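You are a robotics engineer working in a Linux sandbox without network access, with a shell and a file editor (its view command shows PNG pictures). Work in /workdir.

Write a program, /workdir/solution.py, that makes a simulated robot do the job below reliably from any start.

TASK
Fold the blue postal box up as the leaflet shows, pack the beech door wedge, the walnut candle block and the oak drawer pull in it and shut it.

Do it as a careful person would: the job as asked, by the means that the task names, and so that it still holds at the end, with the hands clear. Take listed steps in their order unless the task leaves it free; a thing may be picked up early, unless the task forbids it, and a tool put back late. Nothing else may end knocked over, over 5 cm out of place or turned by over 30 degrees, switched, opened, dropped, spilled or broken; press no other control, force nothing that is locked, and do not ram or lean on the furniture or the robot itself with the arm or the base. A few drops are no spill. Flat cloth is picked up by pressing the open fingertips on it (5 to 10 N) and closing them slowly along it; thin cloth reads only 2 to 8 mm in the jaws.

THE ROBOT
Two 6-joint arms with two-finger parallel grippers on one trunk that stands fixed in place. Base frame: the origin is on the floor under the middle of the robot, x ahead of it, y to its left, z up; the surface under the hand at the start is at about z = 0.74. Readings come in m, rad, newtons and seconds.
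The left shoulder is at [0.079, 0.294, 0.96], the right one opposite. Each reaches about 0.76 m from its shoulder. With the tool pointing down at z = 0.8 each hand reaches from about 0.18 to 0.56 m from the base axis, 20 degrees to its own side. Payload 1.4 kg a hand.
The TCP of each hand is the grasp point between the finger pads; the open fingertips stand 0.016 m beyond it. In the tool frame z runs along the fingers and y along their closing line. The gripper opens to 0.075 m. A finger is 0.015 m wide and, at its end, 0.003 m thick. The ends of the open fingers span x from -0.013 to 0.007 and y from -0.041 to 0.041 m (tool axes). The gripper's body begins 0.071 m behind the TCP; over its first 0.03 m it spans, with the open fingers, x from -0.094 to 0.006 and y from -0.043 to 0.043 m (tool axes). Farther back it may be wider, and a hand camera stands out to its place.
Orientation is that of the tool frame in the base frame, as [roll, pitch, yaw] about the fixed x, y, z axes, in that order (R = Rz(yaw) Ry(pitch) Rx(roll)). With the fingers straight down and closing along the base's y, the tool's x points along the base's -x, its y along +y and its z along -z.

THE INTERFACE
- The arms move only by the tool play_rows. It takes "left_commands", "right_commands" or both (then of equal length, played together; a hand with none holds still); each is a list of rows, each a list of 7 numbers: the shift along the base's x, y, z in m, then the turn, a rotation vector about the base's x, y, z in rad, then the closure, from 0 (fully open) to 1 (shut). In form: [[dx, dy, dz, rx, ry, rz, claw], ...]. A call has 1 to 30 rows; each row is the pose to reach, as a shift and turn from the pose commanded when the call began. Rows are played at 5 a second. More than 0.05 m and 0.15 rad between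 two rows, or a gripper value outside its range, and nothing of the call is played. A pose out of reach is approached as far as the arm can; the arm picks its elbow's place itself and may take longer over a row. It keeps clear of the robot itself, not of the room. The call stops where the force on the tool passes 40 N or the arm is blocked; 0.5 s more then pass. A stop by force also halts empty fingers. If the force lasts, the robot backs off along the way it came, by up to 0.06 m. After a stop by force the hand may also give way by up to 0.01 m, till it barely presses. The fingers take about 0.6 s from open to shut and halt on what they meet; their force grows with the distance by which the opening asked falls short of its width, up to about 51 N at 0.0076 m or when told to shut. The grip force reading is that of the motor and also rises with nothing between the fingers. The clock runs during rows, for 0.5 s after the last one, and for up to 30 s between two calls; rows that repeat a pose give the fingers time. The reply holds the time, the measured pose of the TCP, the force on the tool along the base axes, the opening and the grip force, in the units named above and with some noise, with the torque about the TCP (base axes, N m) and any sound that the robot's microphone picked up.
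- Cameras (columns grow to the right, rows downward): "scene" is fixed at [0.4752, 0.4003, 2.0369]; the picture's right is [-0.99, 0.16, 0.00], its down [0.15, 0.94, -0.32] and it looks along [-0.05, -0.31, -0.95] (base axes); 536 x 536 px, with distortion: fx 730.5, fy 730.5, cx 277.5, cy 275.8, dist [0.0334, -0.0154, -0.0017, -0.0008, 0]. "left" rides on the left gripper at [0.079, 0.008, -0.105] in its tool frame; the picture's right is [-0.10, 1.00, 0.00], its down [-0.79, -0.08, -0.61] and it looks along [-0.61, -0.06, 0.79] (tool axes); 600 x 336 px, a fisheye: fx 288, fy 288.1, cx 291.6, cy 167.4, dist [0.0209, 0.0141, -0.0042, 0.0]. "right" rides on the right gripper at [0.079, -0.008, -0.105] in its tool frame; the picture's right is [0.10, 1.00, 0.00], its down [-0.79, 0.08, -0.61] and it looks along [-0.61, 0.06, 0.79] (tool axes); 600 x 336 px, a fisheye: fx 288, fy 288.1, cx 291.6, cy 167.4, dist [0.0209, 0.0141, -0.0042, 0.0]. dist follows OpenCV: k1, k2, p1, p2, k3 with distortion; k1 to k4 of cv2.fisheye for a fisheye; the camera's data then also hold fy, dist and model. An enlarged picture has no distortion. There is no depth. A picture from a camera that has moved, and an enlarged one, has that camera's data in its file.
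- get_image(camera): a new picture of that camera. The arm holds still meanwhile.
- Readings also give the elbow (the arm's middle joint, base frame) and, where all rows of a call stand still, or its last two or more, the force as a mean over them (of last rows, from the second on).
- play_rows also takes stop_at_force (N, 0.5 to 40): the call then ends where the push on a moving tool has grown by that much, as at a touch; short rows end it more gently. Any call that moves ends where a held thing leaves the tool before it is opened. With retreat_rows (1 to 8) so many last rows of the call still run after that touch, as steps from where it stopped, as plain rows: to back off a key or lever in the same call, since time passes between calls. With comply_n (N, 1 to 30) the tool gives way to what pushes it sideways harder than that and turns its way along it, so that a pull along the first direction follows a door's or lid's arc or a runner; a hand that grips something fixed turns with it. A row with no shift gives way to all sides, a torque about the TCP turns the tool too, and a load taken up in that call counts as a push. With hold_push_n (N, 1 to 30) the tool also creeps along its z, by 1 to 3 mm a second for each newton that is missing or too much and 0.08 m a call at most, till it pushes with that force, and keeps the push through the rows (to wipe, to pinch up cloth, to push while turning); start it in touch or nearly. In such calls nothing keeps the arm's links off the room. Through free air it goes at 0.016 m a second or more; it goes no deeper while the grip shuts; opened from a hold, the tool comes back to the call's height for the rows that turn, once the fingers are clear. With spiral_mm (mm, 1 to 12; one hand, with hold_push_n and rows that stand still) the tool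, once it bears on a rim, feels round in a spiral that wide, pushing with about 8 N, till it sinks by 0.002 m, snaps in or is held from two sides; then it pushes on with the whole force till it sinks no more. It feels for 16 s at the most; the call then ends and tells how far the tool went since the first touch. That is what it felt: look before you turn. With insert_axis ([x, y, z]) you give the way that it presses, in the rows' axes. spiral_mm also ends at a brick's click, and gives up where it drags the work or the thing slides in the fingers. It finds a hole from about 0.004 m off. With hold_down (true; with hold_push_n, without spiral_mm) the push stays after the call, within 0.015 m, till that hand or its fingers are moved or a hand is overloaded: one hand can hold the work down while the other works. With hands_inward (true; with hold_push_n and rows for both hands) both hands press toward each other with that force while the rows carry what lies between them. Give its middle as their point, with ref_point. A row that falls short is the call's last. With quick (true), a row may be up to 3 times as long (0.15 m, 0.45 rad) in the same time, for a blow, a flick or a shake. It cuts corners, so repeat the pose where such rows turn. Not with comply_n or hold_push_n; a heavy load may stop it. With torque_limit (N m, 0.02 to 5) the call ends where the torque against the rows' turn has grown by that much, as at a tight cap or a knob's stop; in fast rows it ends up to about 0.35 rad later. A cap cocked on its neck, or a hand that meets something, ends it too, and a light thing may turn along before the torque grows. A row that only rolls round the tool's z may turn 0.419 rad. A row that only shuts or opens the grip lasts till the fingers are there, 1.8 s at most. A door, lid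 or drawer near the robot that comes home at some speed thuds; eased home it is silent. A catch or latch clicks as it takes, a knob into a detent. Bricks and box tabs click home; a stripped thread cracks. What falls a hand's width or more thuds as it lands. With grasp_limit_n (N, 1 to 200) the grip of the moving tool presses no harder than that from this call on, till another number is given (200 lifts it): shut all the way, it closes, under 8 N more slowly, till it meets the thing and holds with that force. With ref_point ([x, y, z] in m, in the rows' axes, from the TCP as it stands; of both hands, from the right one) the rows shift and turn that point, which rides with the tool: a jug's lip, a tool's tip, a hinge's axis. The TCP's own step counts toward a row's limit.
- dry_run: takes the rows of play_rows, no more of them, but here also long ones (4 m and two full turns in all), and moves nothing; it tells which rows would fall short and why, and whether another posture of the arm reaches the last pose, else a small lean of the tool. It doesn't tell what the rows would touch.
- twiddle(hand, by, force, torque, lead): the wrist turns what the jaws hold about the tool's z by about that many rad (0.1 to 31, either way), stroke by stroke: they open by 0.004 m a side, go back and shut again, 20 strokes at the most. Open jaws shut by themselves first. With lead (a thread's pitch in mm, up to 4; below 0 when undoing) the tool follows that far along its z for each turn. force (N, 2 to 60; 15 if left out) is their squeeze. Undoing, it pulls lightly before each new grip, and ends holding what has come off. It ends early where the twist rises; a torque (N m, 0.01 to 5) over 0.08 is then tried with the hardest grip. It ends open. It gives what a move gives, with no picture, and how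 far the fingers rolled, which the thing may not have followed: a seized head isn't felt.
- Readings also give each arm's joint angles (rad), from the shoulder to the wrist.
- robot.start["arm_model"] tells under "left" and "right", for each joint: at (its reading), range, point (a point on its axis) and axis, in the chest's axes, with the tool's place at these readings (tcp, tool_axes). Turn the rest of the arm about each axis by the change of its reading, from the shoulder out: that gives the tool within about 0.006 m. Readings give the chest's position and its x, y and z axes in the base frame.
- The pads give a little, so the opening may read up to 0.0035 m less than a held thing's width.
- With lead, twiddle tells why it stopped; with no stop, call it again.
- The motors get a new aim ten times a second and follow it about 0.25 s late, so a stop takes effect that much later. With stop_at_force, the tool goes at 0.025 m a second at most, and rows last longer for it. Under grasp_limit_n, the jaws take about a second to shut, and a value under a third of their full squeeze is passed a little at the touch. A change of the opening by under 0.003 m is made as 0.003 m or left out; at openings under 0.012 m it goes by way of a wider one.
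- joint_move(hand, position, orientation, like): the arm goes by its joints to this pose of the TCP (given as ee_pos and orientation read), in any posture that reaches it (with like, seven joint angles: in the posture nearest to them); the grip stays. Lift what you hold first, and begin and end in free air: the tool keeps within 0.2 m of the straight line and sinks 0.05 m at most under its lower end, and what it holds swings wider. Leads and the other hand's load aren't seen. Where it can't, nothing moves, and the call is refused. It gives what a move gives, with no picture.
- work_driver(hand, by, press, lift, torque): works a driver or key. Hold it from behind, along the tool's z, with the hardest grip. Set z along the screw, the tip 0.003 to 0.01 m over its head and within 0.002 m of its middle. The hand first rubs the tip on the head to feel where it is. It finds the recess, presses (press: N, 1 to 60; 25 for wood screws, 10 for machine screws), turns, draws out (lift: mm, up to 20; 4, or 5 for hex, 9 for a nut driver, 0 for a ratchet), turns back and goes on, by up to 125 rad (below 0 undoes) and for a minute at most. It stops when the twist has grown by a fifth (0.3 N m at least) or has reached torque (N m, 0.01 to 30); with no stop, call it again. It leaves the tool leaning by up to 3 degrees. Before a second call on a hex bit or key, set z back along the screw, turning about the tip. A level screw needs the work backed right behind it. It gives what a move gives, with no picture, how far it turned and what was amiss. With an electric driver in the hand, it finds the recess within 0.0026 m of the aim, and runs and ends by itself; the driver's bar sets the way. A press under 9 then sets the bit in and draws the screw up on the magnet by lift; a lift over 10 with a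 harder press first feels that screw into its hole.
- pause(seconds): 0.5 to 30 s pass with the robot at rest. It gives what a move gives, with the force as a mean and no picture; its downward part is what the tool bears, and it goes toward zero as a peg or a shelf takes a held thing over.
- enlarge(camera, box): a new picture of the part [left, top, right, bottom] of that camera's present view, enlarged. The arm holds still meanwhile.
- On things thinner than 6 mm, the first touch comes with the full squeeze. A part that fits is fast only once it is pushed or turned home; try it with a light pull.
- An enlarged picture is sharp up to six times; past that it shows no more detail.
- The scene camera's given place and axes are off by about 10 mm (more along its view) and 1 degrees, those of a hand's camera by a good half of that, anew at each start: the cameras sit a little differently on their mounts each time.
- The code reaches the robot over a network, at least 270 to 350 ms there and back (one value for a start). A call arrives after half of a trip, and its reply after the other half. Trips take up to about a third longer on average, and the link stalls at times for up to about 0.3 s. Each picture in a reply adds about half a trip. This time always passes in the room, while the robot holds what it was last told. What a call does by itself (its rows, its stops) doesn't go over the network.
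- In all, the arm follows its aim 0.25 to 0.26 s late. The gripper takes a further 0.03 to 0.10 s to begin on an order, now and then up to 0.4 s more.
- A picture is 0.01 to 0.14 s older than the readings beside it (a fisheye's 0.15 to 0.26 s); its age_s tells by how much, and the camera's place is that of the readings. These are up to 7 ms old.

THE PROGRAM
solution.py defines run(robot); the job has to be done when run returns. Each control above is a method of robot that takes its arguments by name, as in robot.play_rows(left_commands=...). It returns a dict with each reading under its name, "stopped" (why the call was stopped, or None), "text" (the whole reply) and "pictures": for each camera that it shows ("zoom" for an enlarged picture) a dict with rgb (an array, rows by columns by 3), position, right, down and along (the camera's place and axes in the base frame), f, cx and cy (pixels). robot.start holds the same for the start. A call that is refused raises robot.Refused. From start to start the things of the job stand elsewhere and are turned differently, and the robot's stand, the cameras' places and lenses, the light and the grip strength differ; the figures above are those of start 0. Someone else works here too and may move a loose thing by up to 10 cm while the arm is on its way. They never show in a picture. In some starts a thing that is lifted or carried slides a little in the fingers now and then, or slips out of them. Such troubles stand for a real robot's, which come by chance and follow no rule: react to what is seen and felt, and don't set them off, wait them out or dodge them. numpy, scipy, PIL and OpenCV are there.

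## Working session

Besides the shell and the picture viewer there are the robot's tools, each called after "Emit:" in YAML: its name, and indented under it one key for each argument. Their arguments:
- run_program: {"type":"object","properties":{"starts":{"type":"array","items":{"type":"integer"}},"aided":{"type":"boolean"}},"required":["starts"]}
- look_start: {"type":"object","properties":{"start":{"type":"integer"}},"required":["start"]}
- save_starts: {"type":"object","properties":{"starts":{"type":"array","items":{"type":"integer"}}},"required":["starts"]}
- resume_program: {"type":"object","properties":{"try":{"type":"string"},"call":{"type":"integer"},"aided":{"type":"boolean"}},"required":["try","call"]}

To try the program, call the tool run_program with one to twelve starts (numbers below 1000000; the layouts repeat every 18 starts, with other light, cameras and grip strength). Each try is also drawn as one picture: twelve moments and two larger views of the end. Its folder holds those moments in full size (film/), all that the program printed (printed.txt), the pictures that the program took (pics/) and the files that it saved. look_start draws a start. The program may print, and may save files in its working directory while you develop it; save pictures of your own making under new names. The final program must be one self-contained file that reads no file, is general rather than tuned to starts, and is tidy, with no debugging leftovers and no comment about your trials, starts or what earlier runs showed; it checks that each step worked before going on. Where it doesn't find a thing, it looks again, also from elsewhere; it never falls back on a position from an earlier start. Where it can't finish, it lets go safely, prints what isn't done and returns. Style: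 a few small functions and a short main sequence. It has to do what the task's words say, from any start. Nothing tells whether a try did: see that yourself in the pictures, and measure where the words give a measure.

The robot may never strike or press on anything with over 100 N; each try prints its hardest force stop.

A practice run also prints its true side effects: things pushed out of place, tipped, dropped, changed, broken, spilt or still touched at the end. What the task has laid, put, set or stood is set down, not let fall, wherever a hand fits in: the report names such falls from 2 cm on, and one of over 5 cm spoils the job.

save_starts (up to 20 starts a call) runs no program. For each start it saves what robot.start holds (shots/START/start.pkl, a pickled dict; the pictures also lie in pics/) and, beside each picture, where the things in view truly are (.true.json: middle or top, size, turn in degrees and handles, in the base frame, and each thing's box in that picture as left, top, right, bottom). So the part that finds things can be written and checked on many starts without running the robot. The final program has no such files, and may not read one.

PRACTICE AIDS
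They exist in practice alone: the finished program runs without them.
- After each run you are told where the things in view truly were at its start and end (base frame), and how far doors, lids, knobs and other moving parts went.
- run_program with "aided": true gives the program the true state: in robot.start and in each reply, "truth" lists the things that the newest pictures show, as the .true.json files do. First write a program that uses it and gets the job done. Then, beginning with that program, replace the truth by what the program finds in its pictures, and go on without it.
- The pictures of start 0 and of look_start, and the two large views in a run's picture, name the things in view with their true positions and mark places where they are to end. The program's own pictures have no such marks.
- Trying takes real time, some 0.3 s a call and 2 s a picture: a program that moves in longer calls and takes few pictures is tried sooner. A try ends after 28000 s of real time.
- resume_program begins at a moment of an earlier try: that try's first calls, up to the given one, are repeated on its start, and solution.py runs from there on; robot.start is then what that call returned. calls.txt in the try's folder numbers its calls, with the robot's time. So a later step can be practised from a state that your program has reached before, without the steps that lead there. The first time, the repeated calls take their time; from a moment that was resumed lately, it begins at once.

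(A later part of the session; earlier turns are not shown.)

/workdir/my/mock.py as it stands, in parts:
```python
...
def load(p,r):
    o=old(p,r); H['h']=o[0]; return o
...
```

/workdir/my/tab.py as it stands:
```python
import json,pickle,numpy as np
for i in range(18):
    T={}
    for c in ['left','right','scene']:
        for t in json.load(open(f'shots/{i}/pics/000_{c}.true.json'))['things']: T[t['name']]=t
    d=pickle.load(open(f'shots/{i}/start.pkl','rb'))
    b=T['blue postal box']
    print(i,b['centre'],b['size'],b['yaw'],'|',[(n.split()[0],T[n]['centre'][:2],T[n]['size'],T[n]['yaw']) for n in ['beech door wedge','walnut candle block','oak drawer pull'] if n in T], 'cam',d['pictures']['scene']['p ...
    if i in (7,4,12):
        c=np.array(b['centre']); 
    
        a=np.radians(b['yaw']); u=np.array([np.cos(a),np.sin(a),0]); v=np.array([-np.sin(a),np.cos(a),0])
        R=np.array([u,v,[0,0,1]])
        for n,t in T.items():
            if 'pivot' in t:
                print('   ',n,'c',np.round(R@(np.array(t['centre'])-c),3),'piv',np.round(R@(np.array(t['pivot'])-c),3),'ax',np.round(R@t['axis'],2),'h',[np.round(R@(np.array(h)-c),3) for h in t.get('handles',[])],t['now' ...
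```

```bash
cd /workdir; cat src/e_see.py src/f_move.py src/g_shape.py src/dev.py
```

```text
# ---------------------------------------------------------------- seeing the blank

def blue_edges(picture, T, points, along, outward, reach):
    """Looks across model edges for the step from blue to not blue: found?, its pixel, the edge's normal."""
    if "blue" not in picture:
        rgb = cv2.GaussianBlur(picture["rgb"].astype(np.float32), (0, 0), 0.7)
        picture["blue"] = rgb[..., 2] - rgb[..., 0], blueness(rgb)
    at = project(picture, T, points)
    normal = unit((project(picture, T, points + 1e-3 * along) - at)[:, ::-1] * [1, -1] + 1e-9)
    normal *= np.sign(((project(picture, T, points + 1e-3 * outward) - at) * normal).sum(1))[:, None]
    steps = np.arange(-reach - 4, reach + 4.01, 0.5)
    level, hue = (sample(image, at[:, None] + normal[:, None] * steps[:, None]) for image in picture["blue"])
    fall = np.where((hue[:, 2:-14] > 0.12) & (hue[:, 14:-2] < -0.04), level[:, 6:-10] - level[:, 10:-6], 0)
    best = np.clip(fall.argmax(1), 1, fall.shape[1] - 2)
    a, b, c = (fall[np.arange(len(best)), best + d] for d in (-1, 0, 1))
    offset = steps[8:-8][best] + 0.25 * (a - c) / np.minimum(a - 2 * b + c, -1e-6)
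    return (b > 8) & (a > 0) & (c > 0) & (b >= a) & (b >= c), at + normal * offset[:, None], normal


def sight_blank(picture, guess, reaches=(30, 20, 10, 5, 3, 2)):
    """The camera's pose over the flat blank, and the root of its certainty; None if it doesn't fit."""
    x, spread = np.zeros(6), np.r_[[0.02] * 3, [0.1] * 3]
    for reach in reaches:
        found, pixels, normal = blue_edges(picture, guess @ small_pose(x), RIM, np.cross(Z, RIM_OUT), RIM_OUT, reach)
        if found.sum() < 40:
            return None

        def misfit(x):
            off = project(picture, guess @ small_pose(x), RIM[found]) - pixels[found]
            return np.r_[(off * normal[found]).sum(1), x / spread * reach / 5]
        fit = least_squares(misfit, x, loss="cauchy", f_scale=reach / 5, x_scale=spread, max_nfev=15)
        x = fit.x
    if np.median(np.abs(fit.fun[:-6])) > 0.4:
        return None
    doubt = inv(fit.jac.T @ fit.jac) * 0.6 ** 2 + np.diag(np.r_[[0.0005] * 3, [0.002] * 3] ** 2)
    return guess @ small_pose(x), np.linalg.cholesky(inv(doubt)).T


def fingertip_pixels(arm, pictures):
    """The open fingers' ends, which stay put while the blue card moves behind them."""
    hue = np.percentile([blueness(p["rgb"]) for p in pictures], 75, axis=0).astype(np.float32)
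    level = np.percentile([p["rgb"][..., 2] - p["rgb"][..., 0].astype(float) for p in pictures], 75, axis=0)
    ends = []
    for x, y in project(pictures[0], arm.mount, FINGER_ENDS).astype(int):
        window = np.s_[y - 30:y + 40, x - 35:x + 35]
        patch = cv2.resize(level[window], None, fx=4, fy=4, interpolation=cv2.INTER_CUBIC)
        dark = np.uint8(patch < np.median(level[window][hue[window] > 0.12]) / 2)
        _, labels, stats, _ = cv2.connectedComponentsWithStats(dark)
        rows, columns = np.nonzero(labels == 1 + stats[1:, 4].argmax())
        top = rows < rows.min() + 6
        ends.append([x - 35 + (columns[top].mean() + 0.5) / 4 - 0.5, y - 30 + rows.min() / 4 - 0.5])
    return np.array(ends)


FINGER_ENDS = np.array([[0.0055, -0.0385, 0], [0.0055, 0.0385, 0]])


def fit_arms(sights, ends, blank):
    """Sets the arms' errors so that all their views of the blank agree; gives the blank's pose."""
    arms = list(ends)

    def misfit(x):
        seen_from = inv(flat_pose(*x[:3]))
        out = [x[3:], (x[:3] - blank) / [0.02, 0.02, 0.05]]
        for arm, error in zip(arms, x[3:].reshape(-1, 5, 6) * ARM_SPREAD):
            q, way, seen, root = (np.array(column) for column in zip(*sights[arm]))
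            mount = arm.mount @ small_pose(error[2])
            off = inv(seen) @ seen_from @ arm.tip(q, way, error) @ mount
            out.append((root @ np.c_[off[:, :3, 3], turn_of(off[:, :3, :3])][..., None]).ravel())
            picture, pixels = ends[arm]
            out.append((project(picture, mount, FINGER_ENDS) - pixels).ravel() / 0.4)
        return np.concatenate(out)
    fit = least_squares(misfit, np.r_[blank, np.zeros(30 * len(arms))], loss="soft_l1", f_scale=2.5, max_nfev=25,
                        x_scale=np.r_[0.01, 0.01, 0.02, np.ones(30 * len(arms))])
    for arm, error in zip(arms, fit.x[3:].reshape(-1, 5, 6) * ARM_SPREAD):
        arm.error = error
    log("fit", fit.cost, len(fit.fun), fit.x[:3], [a.error * 1e3 for a in arms])
    return fit.x[:3]


# ---------------------------------------------------------------- moving

def between(A, B, fractions):
    s = np.asarray(fractions)[:, None]
    return pose(turn(s * turn_of(B[:3, :3] @ A[:3, :3].T)) @ A[:3, :3], A[:3, 3] + s * (B[:3, 3] - A[:3, 3]))


def timed(poses, speed):
    """Poses a row apart along a way through the given ones, slowing down toward its end."""
    lengths = [max(np.linalg.norm(B[:3, 3] - A[:3, 3]) / speed, np.linalg.norm(turn_of(B[:3, :3] @ A[:3, :3].T))
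                   / min(0.55, 8 * speed), 1e-6) for A, B in zip(poses, poses[1:])]
    marks = np.r_[0, np.cumsum(lengths)]
    steps = np.r_[np.ones(int(np.ceil(marks[-1] * 5 - 0.4))), 0.4]
    times = np.cumsum(steps) / steps.sum() * marks[-1]
    legs = np.clip(np.searchsorted(marks, times) - 1, 0, len(lengths) - 1)
    return np.array([between(poses[k], poses[k + 1], [(t - marks[k]) / lengths[k]])[0] for k, t in zip(legs, times)])


class Hands:
    """Both arms, moved in true coordinates."""

    def __init__(self, robot):
        self.robot = robot
        self.arms = self.left, self.right = Arm(robot.start, "left"), Arm(robot.start, "right")
        self.heard = ""

    def take(self, reply):
        for arm in self.arms:
            arm.take(reply)
        return reply

    def play(self, paths, claws=None, **options):
        """Plays joint paths, a row for each entry, for one arm or both."""
        count = max(len(path) for path in paths.values())
        plans = {}
        for arm, path in paths.items():
            aims = arm.aims(np.asarray(path)[np.minimum(np.arange(count), len(path) - 1)])
            plans[arm] = np.c_[aims, np.broadcast_to((claws or {}).get(arm, arm.claw), count)]
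        return self.send(plans, **options)

    def send(self, plans, **options):
        plans = spaced(plans)
        for first in range(0, len(next(iter(plans.values()))), 30):
            part = {arm: plan[first:first + 30] for arm, plan in plans.items()}
            rows = {arm.side + "_commands": arm.rows(plan[:, :6], plan[:, 6]) for arm, plan in part.items()}
            reply = self.take(self.robot.play_rows(**rows, **options))
            for arm, plan in part.items():
                arm.aim, arm.claw = plan[-1, :6], plan[-1, 6]
            if reply["stopped"]:
                log("STOPPED", reply["text"])
                break
        return reply

    def line(self, arm, poses, speed=0.12, claw=None, rest=1, **options):
        """Takes the fingertips along straight lines through poses."""
        path, margin = arm.solve(timed([arm.tip(), *poses], speed))
        if margin[-1] < -0.02:
            raise Failed("a hand can't reach")
        path = np.vstack([path] + [path[-1]] * rest)
        return self.play({arm: path}, None if claw is None else {arm: claw}, **options)

    def swing(self, goals, claws=None):
        """Takes arms through free air by their joints."""
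        paths = {}
        for arm, q in goals.items():
            ways = arm.q + np.outer(np.linspace(0, 1, 60), q - arm.q)
            T = arm.read(ways)
            seconds = max(np.linalg.norm(np.diff(T[:, :3, 3], axis=0), axis=1).sum() / 0.19, np.linalg.norm(
                turn_of(T[1:, :3, :3] @ np.swapaxes(T[:-1, :3, :3], 1, 2)), axis=1).sum() / 0.62)
            steps = np.r_[0.6, np.ones(int(seconds * 5)), 0.5, 0.2, 0]
            paths[arm] = arm.q + np.outer(np.cumsum(steps) / steps.sum(), q - arm.q)
        reply = self.play(paths, claws)
        for arm, path in paths.items():
            arm.learn(np.abs(path[-1] - path[0]) > 0.06)
        return reply

    def settle(self, arm, T, within=0.001, tries=3):
        """Corrects the hand's place in free air till it is within so much of the pose."""
        for _ in range(tries):
            if np.linalg.norm(arm.tip()[:3, 3] - T[:3, 3]) < within:
                break
            self.send({arm: np.tile(np.r_[arm.nudged(arm.solve(T)[0]), arm.claw], (2, 1))})

    def picture(self, arm):
        return self.robot.get_image(camera=arm.side)["pictures"][arm.side]


def spaced(plans):
    """Puts rows in between wherever a step would be too long for the robot."""
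    plans = {arm: np.vstack([np.r_[arm.aim, arm.claw], plan]) for arm, plan in plans.items()}
    need = 0
    for arm, plan in plans.items():
        T = arm.read(plan[:, :6]) @ pose(p=-TIP * Z)
        need = np.maximum.reduce([need + 0 * plan[1:, 0], np.linalg.norm(np.diff(T[:, :3, 3], axis=0), axis=1) / 0.047,
                                  np.linalg.norm(turn_of(T[1:, :3, :3] @ np.swapaxes(T[:-1, :3, :3], 1, 2)), axis=1) / 0.144])
    at = np.concatenate([k + np.arange(1, n + 1) / n for k, n in enumerate(need.astype(int) + 1)])
    return {arm: np.array([np.interp(at, np.arange(len(plan)), column) for column in plan.T]).T
            for arm, plan in plans.items()}


# ---------------------------------------------------------------- clearances

def beads(a, b, r0, r1, n):
    return np.linspace([*a, r0], [*b, r1], n) / 1e3


# Balls (x, y, z, radius) in the fingertips' frame that fill one finger and the rest of a hand.
FINGER = np.vstack([beads((3.5, 1, -2), (2, 4, -28), 2, 4.5, 5), beads((-3.5, 1, -2), (-22, 4, -28), 2, 4.5, 5),
                    beads((0, 7, -40), (-27, 7, -40), 7.5, 7, 3), beads((-4, 10, -55), (-46, 10, -57), 11, 9, 4),
                    beads((-5, 12, -72), (-85, 12, -76), 12, 10, 6)])
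HAND = np.vstack([beads((-4, y, -92), (-82, y, -92), 14, 14, 5) for y in (-32, -11, 11, 32)]
                 + [beads((-44, 0, -122), (-44, 0, -192), 31, 31, 4), beads((-82, 0, -115), (-82, 0, -115), 18, 18, 1),
                    beads((0, 0, -131), (64, 0, -131), 10, 10, 5), beads((85, 0, -128), (85, 0, -128), 21, 21, 1)])
CHEST = np.array([[-0.16, -0.46, 0.835], [0.16, 0.46, 0.893]])


def hand_balls(T, width):
    """Middles and radii of the balls of a hand whose fingertips are at T."""
    finger = FINGER + [0, width / 2, 0, 0]
    balls = np.vstack([finger, finger * [1, -1, 1, 1], HAND])
    return apply(T, balls[:, :3]), balls[:, 3]


def arm_balls(arm, q, width):
    """The same for a whole arm, but for its shoulder."""
    q = q + arm.error[0]
    points, _ = arm.skeleton(q)
    shoulder, elbow, fore, wrist = (points[..., k:k + 1, :] for k in range(4))
    across = heading(arm.sign * q[..., :1] + np.pi / 2)
    up, out = np.cross(unit(fore - elbow), across), np.cross(unit(wrist - fore), across)
    s = np.linspace(0, 1, 6)[:, None]
    links = np.concatenate([shoulder + (elbow - shoulder) * s[3:], elbow + (fore - elbow) * s + 0.058 * (1 - s) * up,
                            (fore + wrist) / 2, wrist + 0.045 * out, wrist + 0.06 * out], -2)
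    radii = np.array([35, 40, 45, 42, 38, 35, 33, 33, 36, 34, 33, 33]) / 1e3
    hand, sizes = hand_balls(arm.read(q), width)
    return apply(arm.footing(arm.error), np.concatenate([hand, links], -2)), np.r_[sizes, radii]


def block_gap(points, low, high):
    """Distance of points from an upright block, below zero inside it."""
    d = np.maximum(low - points, points - high)
    return np.linalg.norm(np.maximum(d, 0), axis=-1) + np.minimum(d.max(-1), 0)


def ball_gap(a, b):
    square = (a[0] ** 2).sum(-1)[..., :, None] + (b[0] ** 2).sum(-1)[..., None, :] - 2 * a[0] @ np.swapaxes(b[0], -1, -2)
    return (np.sqrt(np.maximum(square, 0)) - a[1][:, None] - b[1]).min((-1, -2))


# ---------------------------------------------------------------- DEV
import pickle, time, os, traceback
np.set_printoptions(precision=3, suppress=True, linewidth=220)
_LOG = []
_DEV = dict(calls=0, t=0.0, truth={}, last=None)
def log(*a):
    line = f"[{_DEV['calls']} {_DEV['t']:.0f}s] " + " ".join(f"{x:.3f}" if isinstance(x, float) else str(x) for x in a)
    with open("log.txt", "a") as f: f.write(line + "\n")
_NAMES = {'right side':'side+','left side':'side-','right front ear':'front ear+','left front ear':'front ear-','right back ear':'back ear+','left back ear':'back ear-',
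 'front wall':'front','wall top':'rim','inner wall':'inner','back wall':'back','lid':'lid','lid flap':'flap','right lid wing':'wing+','left lid wing':'wing-'}
class Spy:
    def __init__(s, robot):
        s.r = robot; s.start = robot.start; s.Refused = robot.Refused; s.note(robot.start)
    def note(s, r):
        _DEV['t'] = r.get('t', _DEV['t']); _DEV['last'] = r
        _DEV['seen'] = set()
        for t in r.get('truth') or []:
            n = t['name'].replace('blue postal box ', ''); n = _NAMES.get(n, n); _DEV['truth'][n] = t; _DEV['seen'].add(n)
    def __getattr__(s, n):
        def f(**k):
            r = getattr(s.r, n)(**k); _DEV['calls'] += 1; s.note(r)
            ex = [l for l in r['text'].split('\n') if not l.startswith(('left', 'right', 't:', 'taken', 'chest')) or 'short' in l]
            if ex and n != 'enlarge': log('TEXT', ex)
            return r
        return f
def tr(*names):
    T = _DEV['truth']; b = T.get('blue postal box')
    if not b: return ''
    return f"box {b['centre']} yaw {b['yaw']} tilt {b['tilt']} " + " ".join(f"{n}={T[n]['now']:.0f}{'' if n in _DEV['seen'] else '?'}" for n in (names or PANELS) if n in T and 'now' in T[n] and (names or abs(T[n]['now']) > 0.5))
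def true_box():
    T = _DEV['truth']; b = T['blue postal box']
    return Box(flat_pose(*b['centre'][:2], rad(b['yaw'])), {n: rad(T[n]['now']) for n in PANELS if n in T})
def save(name, *objs):
    hands = objs[0]; r = hands.robot; hands.robot = None
    pickle.dump((_DEV, objs), open(f"ck_{name}.pkl", "wb")); hands.robot = r
    log("CHECKPOINT", name, "call", _DEV['calls'])
def load(path, robot):
    class U(pickle.Unpickler):
        def find_class(s, m, n):
            return globals()[n] if n in globals() and isinstance(globals()[n], type) and not m.startswith(('numpy', 'scipy')) else super().find_class(m, n)
    d, objs = U(open(path, "rb")).load(); _DEV.update(d); objs[0].robot = Spy(robot)
    return objs
def publish():
    import sys, types
    m = types.ModuleType(Arm.__module__); m.__dict__.update(globals()); sys.modules[Arm.__module__] = m
def snap(hands, box=(0, 0, 536, 536)):
    return hands.robot.enlarge(camera='scene', box=list(box))['pictures']['zoom']
def run(robot):
    publish()
    try:
        main(robot)
    except Exception:
        log(traceback.format_exc()); print(traceback.format_exc()[-600:])
```

```bash
cd /workdir; cat my/x.py my/e2.py my/e3.py my/mock.py my/z.py build.sh
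```

```text
def rel(box,arm): return np.round(apply(inv(box.T),arm.tip()[:3,3])*1e3,1)
def st(tag,H,box,arm,*names): log(tag,rel(box,arm),'F',arm.force,'e',np.round((arm.aim-arm.q)*1e3),tr(*names))
def fixtip(H):
    for a in H.arms:
        a.reach=a.reach+[0,0,.002]; a.mount=pose(p=[0,0,-.002])@a.mount
        a.lag[:,3:]=[[-.012],[.012]]
def fk(box,R,p): return pose(R,apply(box.T,np.array(p)))
def main(robot):
    H=Hands(Spy(robot)); box=true_box(); rng=np.random.default_rng(1)
    sights={};ends={}
    park=lambda a:a.solve(pose(upright(np.pi-a.sign*-0.7),[.22,-a.sign*.5,.95]))[0]
    H.swing({H.left:park(H.left)})
    for arm in (H.right,H.left):
        sights[arm]=[];pics=[]
        out=azimuth(box.T[:3,3]-arm.foot)
        for du,dv,z,yaw,tw,ln in [(0,0,.12,0,0,.3),(0,.03,.07,1.2,1.5,.4),(0.03,-.02,.06,.6,np.pi,.7),(0,-.02,.1,-.3,-1.5,.4),(-.03,0,.07,-1.2,np.pi,.3),(0,0,.14,-.6,0,0)]:
            T=pose(leaning(out+np.pi+yaw,out+tw,ln if tw else 0),apply(box.T,[du,dv,z]))
            q,m=arm.solve(T); log('margin',m,q)
            if m<0: continue
            H.swing({arm:q}); log('err',(arm.tip()-T)[:3,3]*1e3,'behind',(arm.aim-arm.q)*1e3)
            p=H.picture(arm); pics.append(p)
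            s=sight_blank(p,inv(box.T)@arm.camera())
            if s: sights[arm].append((arm.q,arm.way,*s))
            else: log('no sight')
        ends[arm]=(pics[0],fingertip_pixels(arm,pics)); log(ends[arm][1],arm.lag*1e3)
        H.swing({arm:arm.solve(pose(p=[0,0,.08])@arm.tip())[0]})
        H.swing({arm:park(arm)},{arm:1})
    b=fit_arms(sights,ends,np.r_[box.T[:2,3],azimuth(box.T[:3,0])])
    box=Box(flat_pose(*b))
    save('cal',H,box)
    # touch tests
    for arm in (H.right,H.left):
        out=azimuth(box.T[:3,3]-arm.foot)
        R=upright(out+np.pi)
        H.swing({arm:arm.solve(pose(R,apply(box.T,[0,0,.1])))[0]})
        T=pose(R,apply(box.T,[0,0,.012])); H.line(arm,[T]); log('line err',(arm.tip()-T)[:3,3]*1e3)
        for k in range(2):
            H.settle(arm,T,.0003,1); log('settle err',(arm.tip()-T)[:3,3]*1e3)
        for z in (.008,.004,.001,-.002,-.006,-.010):
            T=pose(R,apply(box.T,[0,0,z])); H.play({arm:[arm.solve(T)[0]]*2}); log('z',z,apply(inv(box.T),arm.tip()[:3,3])*1e3,arm.force,(arm.aim-arm.q)*1e3)
        H.take(H.robot.pause(seconds=2)); log('pause',apply(inv(box.T),arm.tip()[:3,3])*1e3,arm.force,(arm.aim-arm.q)*1e3,tr())
        H.line(arm,[pose(R,apply(box.T,[0,0,.12]))])
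        H.swing({arm:park(arm)})
    save('touched',H,box)
def main(robot):
    H,box=load('/workdir/runs/006_start6/ck_touched.pkl',robot); fixtip(H)
    L,R=H.arms; yaw=azimuth(box.T[:3,0])
    Rh=leaning(rad(-47+180),rad(110),rad(20)); Rw=leaning(yaw,yaw+np.pi,rad(3))
    log(L.solve(fk(box,Rh,[.03,-.03,0])),R.solve(fk(box,Rw,[-.14,.02,0])))
    H.swing({L:L.solve(fk(box,Rh,[.03,-.03,.07]))[0],R:R.solve(fk(box,Rw,[-.150,.02,.07]))[0]},{R:1,L:1})
    H.line(L,[fk(box,Rh,[.03,-.03,-.015])],.06); st('hold',H,box,L)
    T=fk(box,Rw,[-.150,.02,.008]); H.line(R,[T],.06,rest=2); st('above',H,box,R); H.settle(R,T); st('settled',H,box,R)
    H.line(R,[fk(box,Rw,[-.150,.02,-.003])],.03); st('down',H,box,R,'side-')
    snap(H,(150,230,280,360)); 
    save('atedge',H,box)
    arc=lambda a,r:fk(box,Rw,[-.0925-r*np.cos(rad(a)),.02,.0015+r*np.sin(rad(a))])
    H.line(R,[fk(box,Rw,[-.134,.02,-.003])],.03); st('preload',H,box,R,'side-')
    for a in (0,10,20,30,45):
        H.line(R,[arc(a,.042)],.03); st(f'arc {a}',H,box,R,'side-')
    snap(H,(150,230,280,360))
    H.line(R,[arc(40,.07)],.05); st('off',H,box,R,'side-')
    H.take(H.robot.pause(seconds=2)); st('off2',H,box,R,'side-')
    snap(H,(150,230,280,360))
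    save('lifted',H,box)
    H.line(R,[fk(box,Rw,[-.14,.02,.08])]);H.line(L,[fk(box,Rh,[.03,-.03,.15])])
    H.swing({a:a.solve(pose(upright(np.pi+a.sign*.3),[.35,-a.sign*.25,.93]))[0] for a in H.arms})
    rng=np.random.default_rng(0); D=[]
    def rnd(a,p):
        for _ in range(300):
            Rr=leaning(azimuth(p-a.foot)+np.pi+rng.uniform(-1.8,1.8),rng.uniform(0,6.28),rng.uniform(0,.8))
            if a.solve(pose(Rr,p))[1]>.1: return Rr
    def rows(a,Ts,claw):
        t=np.array([a.read(a.aim),*Ts])@pose(p=-TIP*Z)
        return np.c_[t[1:,:3,3]-t[0,:3,3],turn_of(t[1:,:3,:3]@t[0,:3,:3].T),np.full(len(Ts),claw)].tolist()
    for a in H.arms: a.error=a.error*0
    for i in range(130):
        if i<45:
            p=np.array([.36,rng.uniform(-.42,-.05),rng.uniform(.74,.86)]); Rr=rnd(R,p)
            Ts={R:[pose(Rr,p-[.008*k,0,0]) for k in range(29)]}
        else:
            p=np.array([rng.uniform(.36,.45),rng.uniform(-.06,0),.76]); Rr=rnd(R,p); d=heading(rng.uniform(.9,2)); p2=p+d*.23+[0,0,rng.uniform(0,.05)]
            R2=rnd(L,p2-d*.1)
            if Rr is None or R2 is None: continue
            Ts={R:[pose(Rr,p)]*29,L:[pose(R2,p2-d*.008*k) for k in range(29)]}
        claws={a:float(rng.integers(2)) if i%3==0 else 1. for a in Ts}
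        try: r=H.robot.r.dry_run(**{a.side+'_commands':rows(a,T,claws[a]) for a,T in Ts.items()})
        except Exception as e: log(e); continue
        D.append(({a.side:np.array(T) for a,T in Ts.items()},{a.side:c for a,c in claws.items()},r['text']))
    pickle.dump(D,open('dry.pkl','wb'))
"""kinematic-only rehearsal of solution.py (needs a load() of a checkpoint)"""
import runpy,os,sys,numpy as np,shutil
os.makedirs('/tmp/mock',exist_ok=True); os.chdir('/tmp/mock')
if os.path.exists('log.txt'): os.remove('log.txt')
G={'__name__':'<run_path>'}; exec(compile(open('/workdir/solution.py').read(),'solution.py','exec'),G)
H={}
old=G['load']
def load(p,r):
    o=old(p,r); H['h']=o[0]; return o
G['load']=load
class R:
    start={}; Refused=Exception; t=0
    def rep(s): return dict(stopped=None,text='',pictures={'zoom':None,'left':None,'right':None},t=s.t)
    def play_rows(s,**k):
        r=s.rep()
        for a in H['h'].arms:
            rows=k.get(a.side+'_commands')
            if rows is None: continue
            rows=np.array(rows); assert len(rows)<=30
            d=np.diff(np.vstack([np.zeros(7),rows]),axis=0); assert np.linalg.norm(d[:,:3],axis=1).max()<.05
            T=a.read(a.aim)@G['pose'](p=[0,0,-.016]); T=G['pose'](G['turn'](rows[-1,3:6])@T[:3,:3],T[:3,3]+rows[-1,:3])@G['pose'](p=[0,0,.016])
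            e=a.error; a.error=e*0; q=a.solve(T)[0]; a.error=e
            q=q-np.where(a.way>0,a.lag[1],np.where(a.way<0,a.lag[0],0))
            r.update({a.side+'_joint angles':np.insert(q,2,0),a.side+'_grip_width':.075*(1-rows[-1,6]),a.side+'_force':[0,0,0]}); n=len(rows)
        s.t+=n*.2+.85; r['t']=s.t
        return r
    def __getattr__(s,n): return lambda **k:s.rep()
G['run'](R())
L=open('log.txt').read().split('\n'); print('\n'.join(l[:200] for l in L[-int(sys.argv[1]) if len(sys.argv)>1 else -4:]))
import cv2,glob,sys,numpy as np
d=sys.argv[1] if len(sys.argv)>1 and sys.argv[1]!='-' else sorted(glob.glob('runs/*'))[-1]
pat=sys.argv[2] if len(sys.argv)>2 else 'zoom'
f=sorted(glob.glob(f'{d}/pics/*{pat}*.png')); f=[x for x in f if '/000_' not in x]
if len(sys.argv)>3: f=eval('f['+sys.argv[3]+']')
W=int(sys.argv[4]) if len(sys.argv)>4 else 400
ims=[cv2.imread(x) for x in f]; ims=[cv2.putText(cv2.resize(i,(W,int(W*i.shape[0]/i.shape[1])),interpolation=cv2.INTER_AREA),x.split('/')[-1][:-4],(4,16),0,.5,(0,255,255)) for i,x in zip(ims,f)]
h=max(i.shape[0] for i in ims); ims=[np.pad(i,((0,h-i.shape[0]),(0,0),(0,0))) for i in ims]
n=min(len(ims),max(1,1600//W)); ims+=[0*ims[0]]*(-len(ims)%n)
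cv2.imwrite('my/a.png',np.vstack([np.hstack(ims[i:i+n]) for i in range(0,len(ims),n)]))
#!/bin/bash
# usage: build.sh experiment.py
cd /workdir; cat src/[a-z]_*.py src/dev.py $1 > solution.py; python3 -c "
import runpy; runpy.run_path('solution.py')"
```

```bash
cd /workdir; ls runs/009_start6 runs/009_start6/pics shots/6 shots/6/pics; cat runs/009_start6/log.txt | head -40 | cut -c1-260; python3 my/tab.py
```

```text
runs/009_start6:
calls.txt
ck_atedge.pkl
ck_lifted.pkl
dry.pkl
film
film.png
log.txt
pics
printed.txt
solution.py

runs/009_start6/pics:
080_zoom.json
080_zoom.png
088_zoom.json
088_zoom.png
092_zoom.json
092_zoom.png

shots/6:
pics
start.pkl

shots/6/pics:
000_left.json
000_left.png
000_left.true.json
000_right.json
000_right.png
000_right.true.json
000_scene.json
000_scene.png
000_scene.true.json
[55 123s] (array([ 0.728,  0.629,  1.947,  0.209,  1.414, -0.046]), np.float64(1.1074128028991896)) (array([0.355, 1.088, 1.086, 0.981, 1.489, 0.888]), np.float64(0.5553084779579717))
[57 131s] hold [ 36.9 -32.2   3.5] F [-3.7  4.6 18.9] e [   8.   77.   29. -107.    9.   12.] box [0.357, -0.018, 0.741] yaw 153.0 tilt 0 
[58 133s] above [-150.6   19.6    8.2] F [0.1 0.6 3.2] e [-8. 27. 10. -7. 12. 15.] box [0.357, -0.018, 0.741] yaw 153.0 tilt 0 
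[58 133s] settled [-150.6   19.6    8.2] F [0.1 0.6 3.2] e [-8. 27. 10. -7. 12. 15.] box [0.357, -0.018, 0.741] yaw 153.0 tilt 0 
[59 135s] down [-150.6   19.7    1.8] F [-1.7 -2.5  5.9] e [  8.  35.  12. -18. -11.  12.] box [0.357, -0.018, 0.741] yaw 153.0 tilt 0 side-=0
[60 135s] CHECKPOINT atedge call 60
[61 138s] preload [-149.    18.5    2. ] F [11.8  2.1 -0.1] e [ 21. -14.  24.   7.  -9.  13.] box [0.357, -0.018, 0.741] yaw 153.0 tilt 0 side-=0
[62 140s] arc 0 [-148.9   19.6    2.3] F [ 5.  -1.9  4.9] e [ 20.  29.  16.  41. -36.  13.] box [0.357, -0.019, 0.741] yaw 153.0 tilt 0 side-=0
[63 142s] arc 10 [-143.3   20.1    3.1] F [ 9.1  0.6 -3.9] e [ 16. -33.  14.  42. -28.  11.] box [0.357, -0.019, 0.741] yaw 153.0 tilt 0 side-=0
[64 144s] arc 20 [-130.7   21.7    9.3] F [ 9.5  1.4 -2.3] e [  7. -39.  13.  15. -13.   9.] box [0.357, -0.019, 0.741] yaw 153.0 tilt 0 side-=0
[65 145s] arc 30 [-128.7   22.6   16.5] F [ 8.9  2.1 -2.5] e [ 10. -41.  19.   8.  10.  10.] box [0.357, -0.019, 0.741] yaw 153.0 tilt 0 side-=0
[66 147s] arc 45 [-121.    22.2   26.8] F [ 9.7  2.6 -3. ] e [  8. -36.  17.   6. -11.  12.] box [0.358, -0.019, 0.741] yaw 153.0 tilt 0 side-=0
[68 150s] off [-147.2   18.8   47.7] F [-12.4  -3.9   1.1] e [-10.  24. -12.  10.   7. -13.] box [0.358, -0.019, 0.741] yaw 153.0 tilt 0 side-=0
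[69 153s] off2 [-147.5   18.5   48.4] F [-12.   -3.2   0.5] e [-10.  24.  -9.   8.   7. -13.] box [0.358, -0.019, 0.741] yaw 153.0 tilt 0 side-=0
[70 153s] CHECKPOINT lifted call 70
0 [0.325, -0.053, 0.741] [0.173, 0.163, 0.003] 152.0 | [('beech', [0.636, 0.159], [0.1, 0.032, 0.028], 133.0), ('walnut', [0.519, 0.24], [0.054, 0.054, 0.028], -7.0), ('oak', [0.597, -0.02], [0.1, 0.022, 0.028], 164.0)] cam [0.4752 0.4003 2.0369] 730.5 [0.3481, 0.1877, 0.9492] [0.2595, -0.0741, 0.9799]
1 [0.38, -0.143, 0.741] [0.173, 0.163, 0.003] 101.0 | [('beech', [0.633, 0.01], [0.1, 0.032, 0.028], -156.0), ('walnut', [0.5, 0.126], [0.054, 0.054, 0.028], -155.0), ('oak', [0.536, 0.276], [0.1, 0.022, 0.028], -110.0)] cam [0.5932 0.8081 1.3618] 719.9 [0.326, 0.5193, 0.9522] [0.3141, -0.1076, 0.9501]
2 [0.459, -0.03, 0.741] [0.173, 0.163, 0.003] 140.0 | [('beech', [0.726, -0.023], [0.1, 0.032, 0.028], -10.0), ('walnut', [0.742, 0.121], [0.054, 0.054, 0.028], -53.0), ('oak', [0.644, 0.191], [0.1, 0.022, 0.028], -111.0)] cam [0.543  0.4321 2.0102] 730.5 [0.3043, 0.1434, 0.9997] [0.3588, -0.162, 0.9499]
3 [0.441, -0.014, 0.741] [0.173, 0.163, 0.003] 124.0 | [('beech', [0.748, 0.218], [0.1, 0.032, 0.028], 150.0), ('walnut', [0.643, 0.159], [0.054, 0.054, 0.028], 165.0), ('oak', [0.536, 0.213], [0.1, 0.022, 0.028], -47.0)] cam [0.2913 0.8155 1.1933] 540.1 [0.2845, 0.1755, 0.9947] [0.3205, -0.0834, 0.9503]
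4 [0.365, 0.217, 0.741] [0.173, 0.163, 0.003] -168.0 | [('beech', [0.561, 0.518], [0.1, 0.032, 0.028], -9.0), ('walnut', [0.432, 0.48], [0.054, 0.054, 0.028], -143.0), ('oak', [0.32, 0.482], [0.1, 0.022, 0.028], -32.0)] cam [0.2639 0.2622 1.7632] 575.3 [0.1601, 0.548, 0.9756] [0.2682, 0.032, 0.9514]
    blue postal box right back ear c [0.112 0.108 0.   ] piv [0.112 0.079 0.   ] ax [1. 0. 0.] h [array([0.107, 0.13 , 0.   ])] 0.0 [90.0, 0.0]
    blue postal box right lid wing c [0.101 0.214 0.   ] piv [0.08 0.21 0.  ] ax [ 0. -1.  0.] h [array([0.115, 0.226, 0.   ])] 0.0 [90.0, 0.0]
    blue postal box lid c [-0.001  0.21   0.   ] piv [-0.     0.133  0.   ] ax [1. 0. 0.] h [] 0.0 [90.0, 0.0]
    blue postal box back wall c [-0.001  0.107  0.   ] piv [0.    0.082 0.   ] ax [1. 0. 0.] h [] -0.0 [90.0, 0.0]
    blue postal box right side c [0.113 0.001 0.   ] piv [0.087 0.001 0.   ] ax [ 0. -1.  0.] h [] -0.0 [90.0, 0.0]
    blue postal box lid flap c [-0.001  0.307  0.   ] piv [-0.002  0.286  0.   ] ax [1. 0. 0.] h [array([-0.001,  0.321,  0.   ])] 0.0 [90.0, 0.0]
    blue postal box inner wall c [ 0.001 -0.164  0.   ] piv [ 0.001 -0.139  0.   ] ax [-1. -0.  0.] h [array([ 0.001, -0.181,  0.   ])] -0.0 [90.0, 0.0]
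    blue postal box left lid wing c [-0.103  0.212  0.   ] piv [-0.083  0.209  0.   ] ax [-0.  1.  0.] h [array([-0.118,  0.224,  0.   ])] 0.0 [90.0, 0.0]
    blue postal box left back ear c [-0.112  0.107  0.   ] piv [-0.113  0.078  0.   ] ax [1. 0. 0.] h [array([-0.103,  0.128,  0.   ])] 0.0 [90.0, 0.0]
    blue postal box right front ear c [ 0.112 -0.107  0.   ] piv [ 0.113 -0.077  0.   ] ax [-1. -0.  0.] h [array([ 0.108, -0.129,  0.   ])] -0.0 [90.0, 0.0]
    blue postal box wall top c [ 0.001 -0.136  0.   ] piv [ 0.001 -0.132  0.   ] ax [-1. -0.  0.] h [] -0.0 [90.0, 0.0]
5 [0.333, 0.193, 0.741] [0.173, 0.163, 0.003] 178.0 | [('beech', [0.522, 0.565], [0.1, 0.032, 0.028], 56.0), ('walnut', [0.455, 0.424], [0.054, 0.054, 0.028], -74.0), ('oak', [0.282, 0.48], [0.1, 0.022, 0.028], -125.0)] cam [0.0697 0.4352 2.0802] 699.4 [0.2662, 0.3778, 0.9482] [0.2678, 0.0366, 0.9514]
6 [0.357, -0.019, 0.741] [0.173, 0.163, 0.003] 153.0 | [('beech', [0.608, 0.043], [0.1, 0.032, 0.028], 100.0), ('walnut', [0.675, -0.045], [0.054, 0.054, 0.028], 155.0), ('oak', [0.562, 0.226], [0.1, 0.022, 0.028], 47.0)] cam [0.6117 0.6796 1.3823] 634.1 [0.3077, 0.1342, 0.9838] [0.3016, -0.1417, 1.021]
7 [0.405, -0.182, 0.741] [0.173, 0.163, 0.003] 156.0 | [('beech', [0.664, -0.032], [0.1, 0.032, 0.028], -19.0), ('walnut', [0.533, 0.073], [0.054, 0.054, 0.028], -71.0), ('oak', [0.362, 0.104], [0.1, 0.022, 0.028], -23.0)] cam [ 0.0816 -1.1783  1.549 ] 730.5 [0.2611, 0.0729, 1.0166] [0.3256, -0.2229, 0.9496]
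    blue postal box back wall c [0.    0.107 0.   ] piv [0.001 0.082 0.   ] ax [ 1. -0.  0.] h [] -0.0 [90.0, 0.0]
    blue postal box right back ear c [0.112 0.107 0.   ] piv [0.113 0.078 0.   ] ax [ 1. -0.  0.] h [array([0.108, 0.128, 0.   ])] 0.0 [90.0, 0.0]
    blue postal box right side c [ 0.112 -0.001  0.   ] piv [0.086 0.    0.   ] ax [-0. -1.  0.] h [] -0.0 [90.0, 0.0]
    blue postal box lid c [0.001 0.209 0.   ] piv [0.001 0.133 0.   ] ax [ 1. -0.  0.] h [] -0.0 [90.0, 0.0]
    blue postal box right lid wing c [0.103 0.212 0.   ] piv [0.083 0.21  0.   ] ax [-0. -1.  0.] h [array([0.118, 0.224, 0.   ])] 0.0 [90.0, 0.0]
    blue postal box left back ear c [-0.112  0.108  0.   ] piv [-0.112  0.079  0.   ] ax [ 1. -0.  0.] h [array([-0.102,  0.13 ,  0.   ])] 0.0 [90.0, 0.0]
    blue postal box left side c [-0.112  0.001  0.   ] piv [-0.087  0.001  0.   ] ax [0. 1. 0.] h [] -0.0 [90.0, 0.0]
    blue postal box front wall c [-0.001 -0.107  0.   ] piv [-0.    -0.081  0.   ] ax [-1.  0.  0.] h [] -0.0 [90.0, 0.0]
    blue postal box right front ear c [ 0.112 -0.108  0.   ] piv [ 0.112 -0.078  0.   ] ax [-1.  0.  0.] h [array([ 0.107, -0.131,  0.   ])] -0.0 [90.0, 0.0]
    blue postal box left lid wing c [-0.101  0.214  0.   ] piv [-0.081  0.21   0.   ] ax [0. 1. 0.] h [array([-0.116,  0.225,  0.   ])] 0.0 [90.0, 0.0]
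    blue postal box wall top c [-0.001 -0.136  0.   ] piv [-0.001 -0.132  0.   ] ax [-1.  0.  0.] h [] -0.0 [90.0, 0.0]
8 [0.375, -0.195, 0.741] [0.173, 0.163, 0.003] 119.0 | [('beech', [0.622, -0.089], [0.1, 0.032, 0.028], -160.0), ('walnut', [0.384, 0.106], [0.054, 0.054, 0.028], -102.0), ('oak', [0.486, 0.163], [0.1, 0.022, 0.028], 137.0)] cam [0.6964 1.2346 1.7326] 730.5 [0.319, 0.0887, 0.9503] [0.3299, -0.2184, 0.9868]
9 [0.363, -0.183, 0.741] [0.173, 0.163, 0.003] -146.0 | [('beech', [0.443, 0.173], [0.1, 0.032, 0.028], 166.0), ('walnut', [0.563, -0.005], [0.054, 0.054, 0.028], -55.0), ('oak', [0.343, 0.07], [0.1, 0.022, 0.028], -169.0)] cam [-0.0067  0.108   2.0532] 730.5 [0.3185, 0.0932, 0.9502] [0.3332, -0.2103, 0.9495]
10 [0.39, -0.125, 0.741] [0.173, 0.163, 0.003] 150.0 | [('beech', [0.502, 0.155], [0.1, 0.032, 0.028], 41.0), ('walnut', [0.701, 0.004], [0.054, 0.054, 0.028], 159.0), ('oak', [0.554, 0.083], [0.1, 0.022, 0.028], -35.0)] cam [0.2652 0.172  1.8284] 472.7 [0.2687, 0.4515, 0.983] [0.3541, -0.1724, 0.9494]
11 [0.445, -0.078, 0.741] [0.173, 0.163, 0.003] 125.0 | [('beech', [0.728, 0.017], [0.1, 0.032, 0.028], 66.0), ('walnut', [0.68, 0.112], [0.054, 0.054, 0.028], 52.0), ('oak', [0.784, 0.237], [0.1, 0.022, 0.028], 160.0)] cam [0.2009 0.5206 2.0853] 730.5 [0.316, 0.5311, 0.9523] [0.3195, -0.0947, 0.9497]
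12 [0.518, -0.247, 0.741] [0.173, 0.163, 0.003] 163.0 | [('beech', [0.759, -0.153], [0.1, 0.032, 0.028], 9.0), ('walnut', [0.694, -0.04], [0.054, 0.054, 0.028], -117.0), ('oak', [0.542, 0.056], [0.1, 0.022, 0.028], -92.0)] cam [0.6065 0.1189 1.7694] 565.4 [0.2671, 0.0451, 0.9524] [0.3259, -0.222, 0.9831]
    blue postal box right side c [ 0.112 -0.     0.   ] piv [ 0.086 -0.001  0.   ] ax [-0.01 -1.    0.  ] h [] 0.0 [90.0, 0.0]
    blue postal box right back ear c [0.113 0.107 0.   ] piv [0.113 0.078 0.   ] ax [ 1.   -0.01  0.  ] h [array([0.108, 0.128, 0.   ])] 0.0 [90.0, 0.0]
    blue postal box right front ear c [ 0.111 -0.108  0.   ] piv [ 0.112 -0.079  0.   ] ax [-1.    0.01  0.  ] h [array([ 0.107, -0.13 ,  0.   ])] -0.0 [90.0, 0.0]
    blue postal box right lid wing c [0.102 0.212 0.   ] piv [0.083 0.21  0.   ] ax [-0.01 -1.    0.  ] h [array([0.119, 0.224, 0.   ])] 0.0 [90.0, 0.0]
    blue postal box back wall c [0.    0.108 0.   ] piv [0.    0.082 0.   ] ax [ 1.   -0.01  0.  ] h [] -0.0 [90.0, 0.0]
    blue postal box front wall c [-0.001 -0.107  0.   ] piv [-0.001 -0.082  0.   ] ax [-1.    0.01  0.  ] h [] -0.0 [90.0, 0.0]
    blue postal box wall top c [-0.001 -0.136  0.   ] piv [-0.001 -0.132  0.   ] ax [-1.    0.01  0.  ] h [] -0.0 [90.0, 0.0]
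    blue postal box lid c [0.001 0.209 0.   ] piv [0.    0.133 0.   ] ax [ 1.   -0.01  0.  ] h [] 0.0 [90.0, 0.0]
    blue postal box inner wall c [-0.001 -0.164  0.   ] piv [-0.001 -0.139  0.   ] ax [-1.    0.01  0.  ] h [array([-0.001, -0.181,  0.   ])] -0.0 [90.0, 0.0]
    blue postal box left side c [-0.112  0.001  0.   ] piv [-0.087  0.001  0.   ] ax [0.01 1.   0.  ] h [] 0.0 [90.0, 0.0]
    blue postal box left back ear c [-0.111  0.108  0.   ] piv [-0.112  0.08   0.   ] ax [ 1.   -0.01  0.  ] h [array([-0.101,  0.13 ,  0.   ])] 0.0 [90.0, 0.0]
13 [0.347, -0.127, 0.741] [0.173, 0.163, 0.003] 121.0 | [('beech', [0.519, 0.201], [0.1, 0.032, 0.028], 113.0), ('walnut', [0.481, 0.086], [0.054, 0.054, 0.028], -85.0), ('oak', [0.661, 0.005], [0.1, 0.022, 0.028], -148.0)] cam [0.3035 0.1943 1.8686] 541.9 [0.3227, 0.5247, 0.9522] [0.3067, -0.1308, 0.9803]
14 [0.352, -0.131, 0.741] [0.173, 0.163, 0.003] 130.0 | [('beech', [0.511, 0.159], [0.1, 0.032, 0.028], -44.0), ('walnut', [0.419, 0.092], [0.054, 0.054, 0.028], -6.0), ('oak', [0.583, -0.023], [0.1, 0.022, 0.028], 82.0)] cam [0.3578 0.0914 1.8637] 526.3 [0.271, 0.4485, 1.0075] [0.354, -0.1705, 0.9501]
15 [0.393, -0.14, 0.741] [0.173, 0.163, 0.003] 162.0 | [('beech', [0.681, -0.042], [0.1, 0.032, 0.028], -94.0), ('walnut', [0.602, 0.124], [0.054, 0.054, 0.028], -161.0), ('oak', [0.5, 0.129], [0.1, 0.022, 0.028], 30.0)] cam [0.4132 0.2097 1.8248] 533.7 [0.2742, 0.4486, 1.0093] [0.3005, -0.1411, 1.0033]
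16 [0.416, -0.118, 0.741] [0.173, 0.163, 0.003] 143.0 | [('beech', [0.653, -0.133], [0.1, 0.032, 0.028], -117.0), ('walnut', [0.668, 0.026], [0.054, 0.054, 0.028], 0.0), ('oak', [0.567, 0.131], [0.1, 0.022, 0.028], -4.0)] cam [0.3969 0.1176 1.8423] 508.6 [0.2756, 0.4398, 0.9904] [0.2935, -0.1547, 1.0197]
17 [0.345, -0.17, 0.741] [0.173, 0.163, 0.003] 138.0 | [('beech', [0.683, -0.159], [0.1, 0.032, 0.028], 18.0), ('walnut', [0.635, -0.013], [0.054, 0.054, 0.028], 158.0), ('oak', [0.592, 0.133], [0.1, 0.022, 0.028], -166.0)] cam [0.1172 0.076  1.7246] 479.0 [0.3206, 0.0842, 0.9506] [0.2818, -0.1775, 0.9953]
```

View /workdir/start0/pics/000_scene.png

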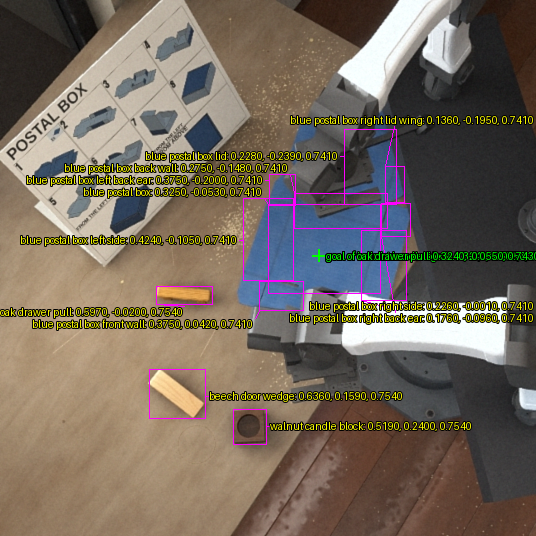

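```bash
cd /workdir; python3 -c "
import json
d=json.load(open('shots/7/pics/000_scene.true.json'))
for t in (d if isinstance(d,list) else d['things']): print(json.dumps(t)[:900])
"; cat runs/009_start6/printed.txt | tail -30; ls pics start0/pics
```

```text
{"name": "blue postal box", "centre": [0.405, -0.182, 0.741], "size": [0.173, 0.163, 0.003], "yaw": 156.0, "tilt": 0, "foot_top_z": [0.74, 0.743], "box": [183, 294, 290, 356]}
{"name": "beech door wedge", "centre": [0.664, -0.032, 0.754], "size": [0.1, 0.032, 0.028], "yaw": -19.0, "tilt": 0, "foot_top_z": [0.74, 0.768], "box": [310, 240, 361, 260]}
{"name": "blue postal box inside", "top": [0.404, -0.184, 0.743], "size": [0.146, 0.126], "yaw": 156.0}
{"name": "walnut candle block", "centre": [0.533, 0.073, 0.754], "size": [0.054, 0.054, 0.028], "yaw": -71.0, "tilt": 0, "foot_top_z": [0.74, 0.768], "box": [240, 224, 276, 251]}
{"name": "oak drawer pull", "centre": [0.362, 0.104, 0.754], "size": [0.1, 0.022, 0.028], "yaw": -23.0, "tilt": 0, "foot_top_z": [0.74, 0.768], "box": [148, 234, 198, 251]}
{"name": "blue postal box back wall", "centre": [0.361, -0.28, 0.741], "moves": "turns", "axis": [-0.91, 0.41, 0.0], "pivot": [0.371, -0.257, 0.741], "now": -0.0, "shut_open": [90.0, 0.0], "box": [178, 350, 286, 377]}
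{"name": "blue postal box right back ear", "centre": [0.259, -0.234, 0.741], "handles": [[0.254, -0.255, 0.741]], "moves": "turns", "axis": [-0.91, 0.41, 0.0], "pivot": [0.27, -0.207, 0.741], "now": 0.0, "shut_open": [90.0, 0.0], "box": [150, 347, 181, 373]}
{"name": "blue postal box right side", "centre": [0.303, -0.136, 0.741], "moves": "turns", "axis": [0.41, 0.91, 0.0], "pivot": [0.326, -0.147, 0.741], "now": -0.0, "shut_open": [90.0, 0.0], "box": [153, 294, 197, 350]}
{"name": "blue postal box lid", "centre": [0.319, -0.373, 0.741], "moves": "turns", "axis": [-0.91, 0.41, 0.0], "pivot": [0.35, -0.303, 0.741], "now": -0.0, "shut_open": [90.0, 0.0], "box": [163, 370, 282, 448]}
{"name": "blue postal box right lid wing", "centre": [0.225, -0.334, 0.741], "handles": [[0.206, -0.339, 0.741]], "moves": "turns", "axis": [0.41, 0.91, 0.0], "pivot": [0.244, -0.34, 0.741], "now": 0.0, "shut_open": [90.0, 0.0], "box": [137, 373, 180, 437]}
{"name": "blue postal box left back ear", "centre": [0.463, -0.326, 0.741], "handles": [[0.445, -0.342, 0.741]], "moves": "turns", "axis": [-0.91, 0.41, 0.0], "pivot": [0.475, -0.3, 0.741], "now": 0.0, "shut_open": [90.0, 0.0], "box": [287, 354, 315, 380]}
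{"name": "blue postal box left side", "centre": [0.507, -0.229, 0.741], "moves": "turns", "axis": [-0.41, -0.91, 0.0], "pivot": [0.484, -0.218, 0.741], "now": -0.0, "shut_open": [90.0, 0.0], "box": [286, 300, 317, 357]}
{"name": "blue postal box front wall", "centre": [0.449, -0.085, 0.741], "moves": "turns", "axis": [0.91, -0.41, 0.0], "pivot": [0.438, -0.108, 0.741], "now": -0.0, "shut_open": [90.0, 0.0], "box": [197, 279, 291, 299]}
{"name": "blue postal box right front ear", "centre": [0.347, -0.038, 0.741], "handles": [[0.36, -0.019, 0.741]], "moves": "turns", "axis": [0.91, -0.41, 0.0], "pivot": [0.334, -0.065, 0.741], "now": -0.0, "shut_open": [90.0, 0.0], "box": [170, 277, 199, 296]}
{"name": "blue postal box left lid wing", "centre": [0.41, -0.418, 0.741], "handles": [[0.419, -0.435, 0.741]], "moves": "turns", "axis": [-0.41, -0.91, 0.0], "pivot": [0.394, -0.407, 0.741], "now": 0.0, "shut_open": [90.0, 0.0], "box": [277, 379, 307, 444]}
{"name": "blue postal box wall top", "centre": [0.461, -0.058, 0.741], "moves": "turns", "axis": [0.91, -0.41, 0.0], "pivot": [0.459, -0.062, 0.741], "now": -0.0, "shut_open": [90.0, 0.0], "box": [202, 277, 289, 283]}
pics:

start0/pics:
000_left.json
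000_left.png
000_right.json
000_right.png
000_scene.json
000_scene.png
```

```bash
cd /workdir; python3 my/z.py runs/009_start6 zoom : 520
```

```text
(no output)
```

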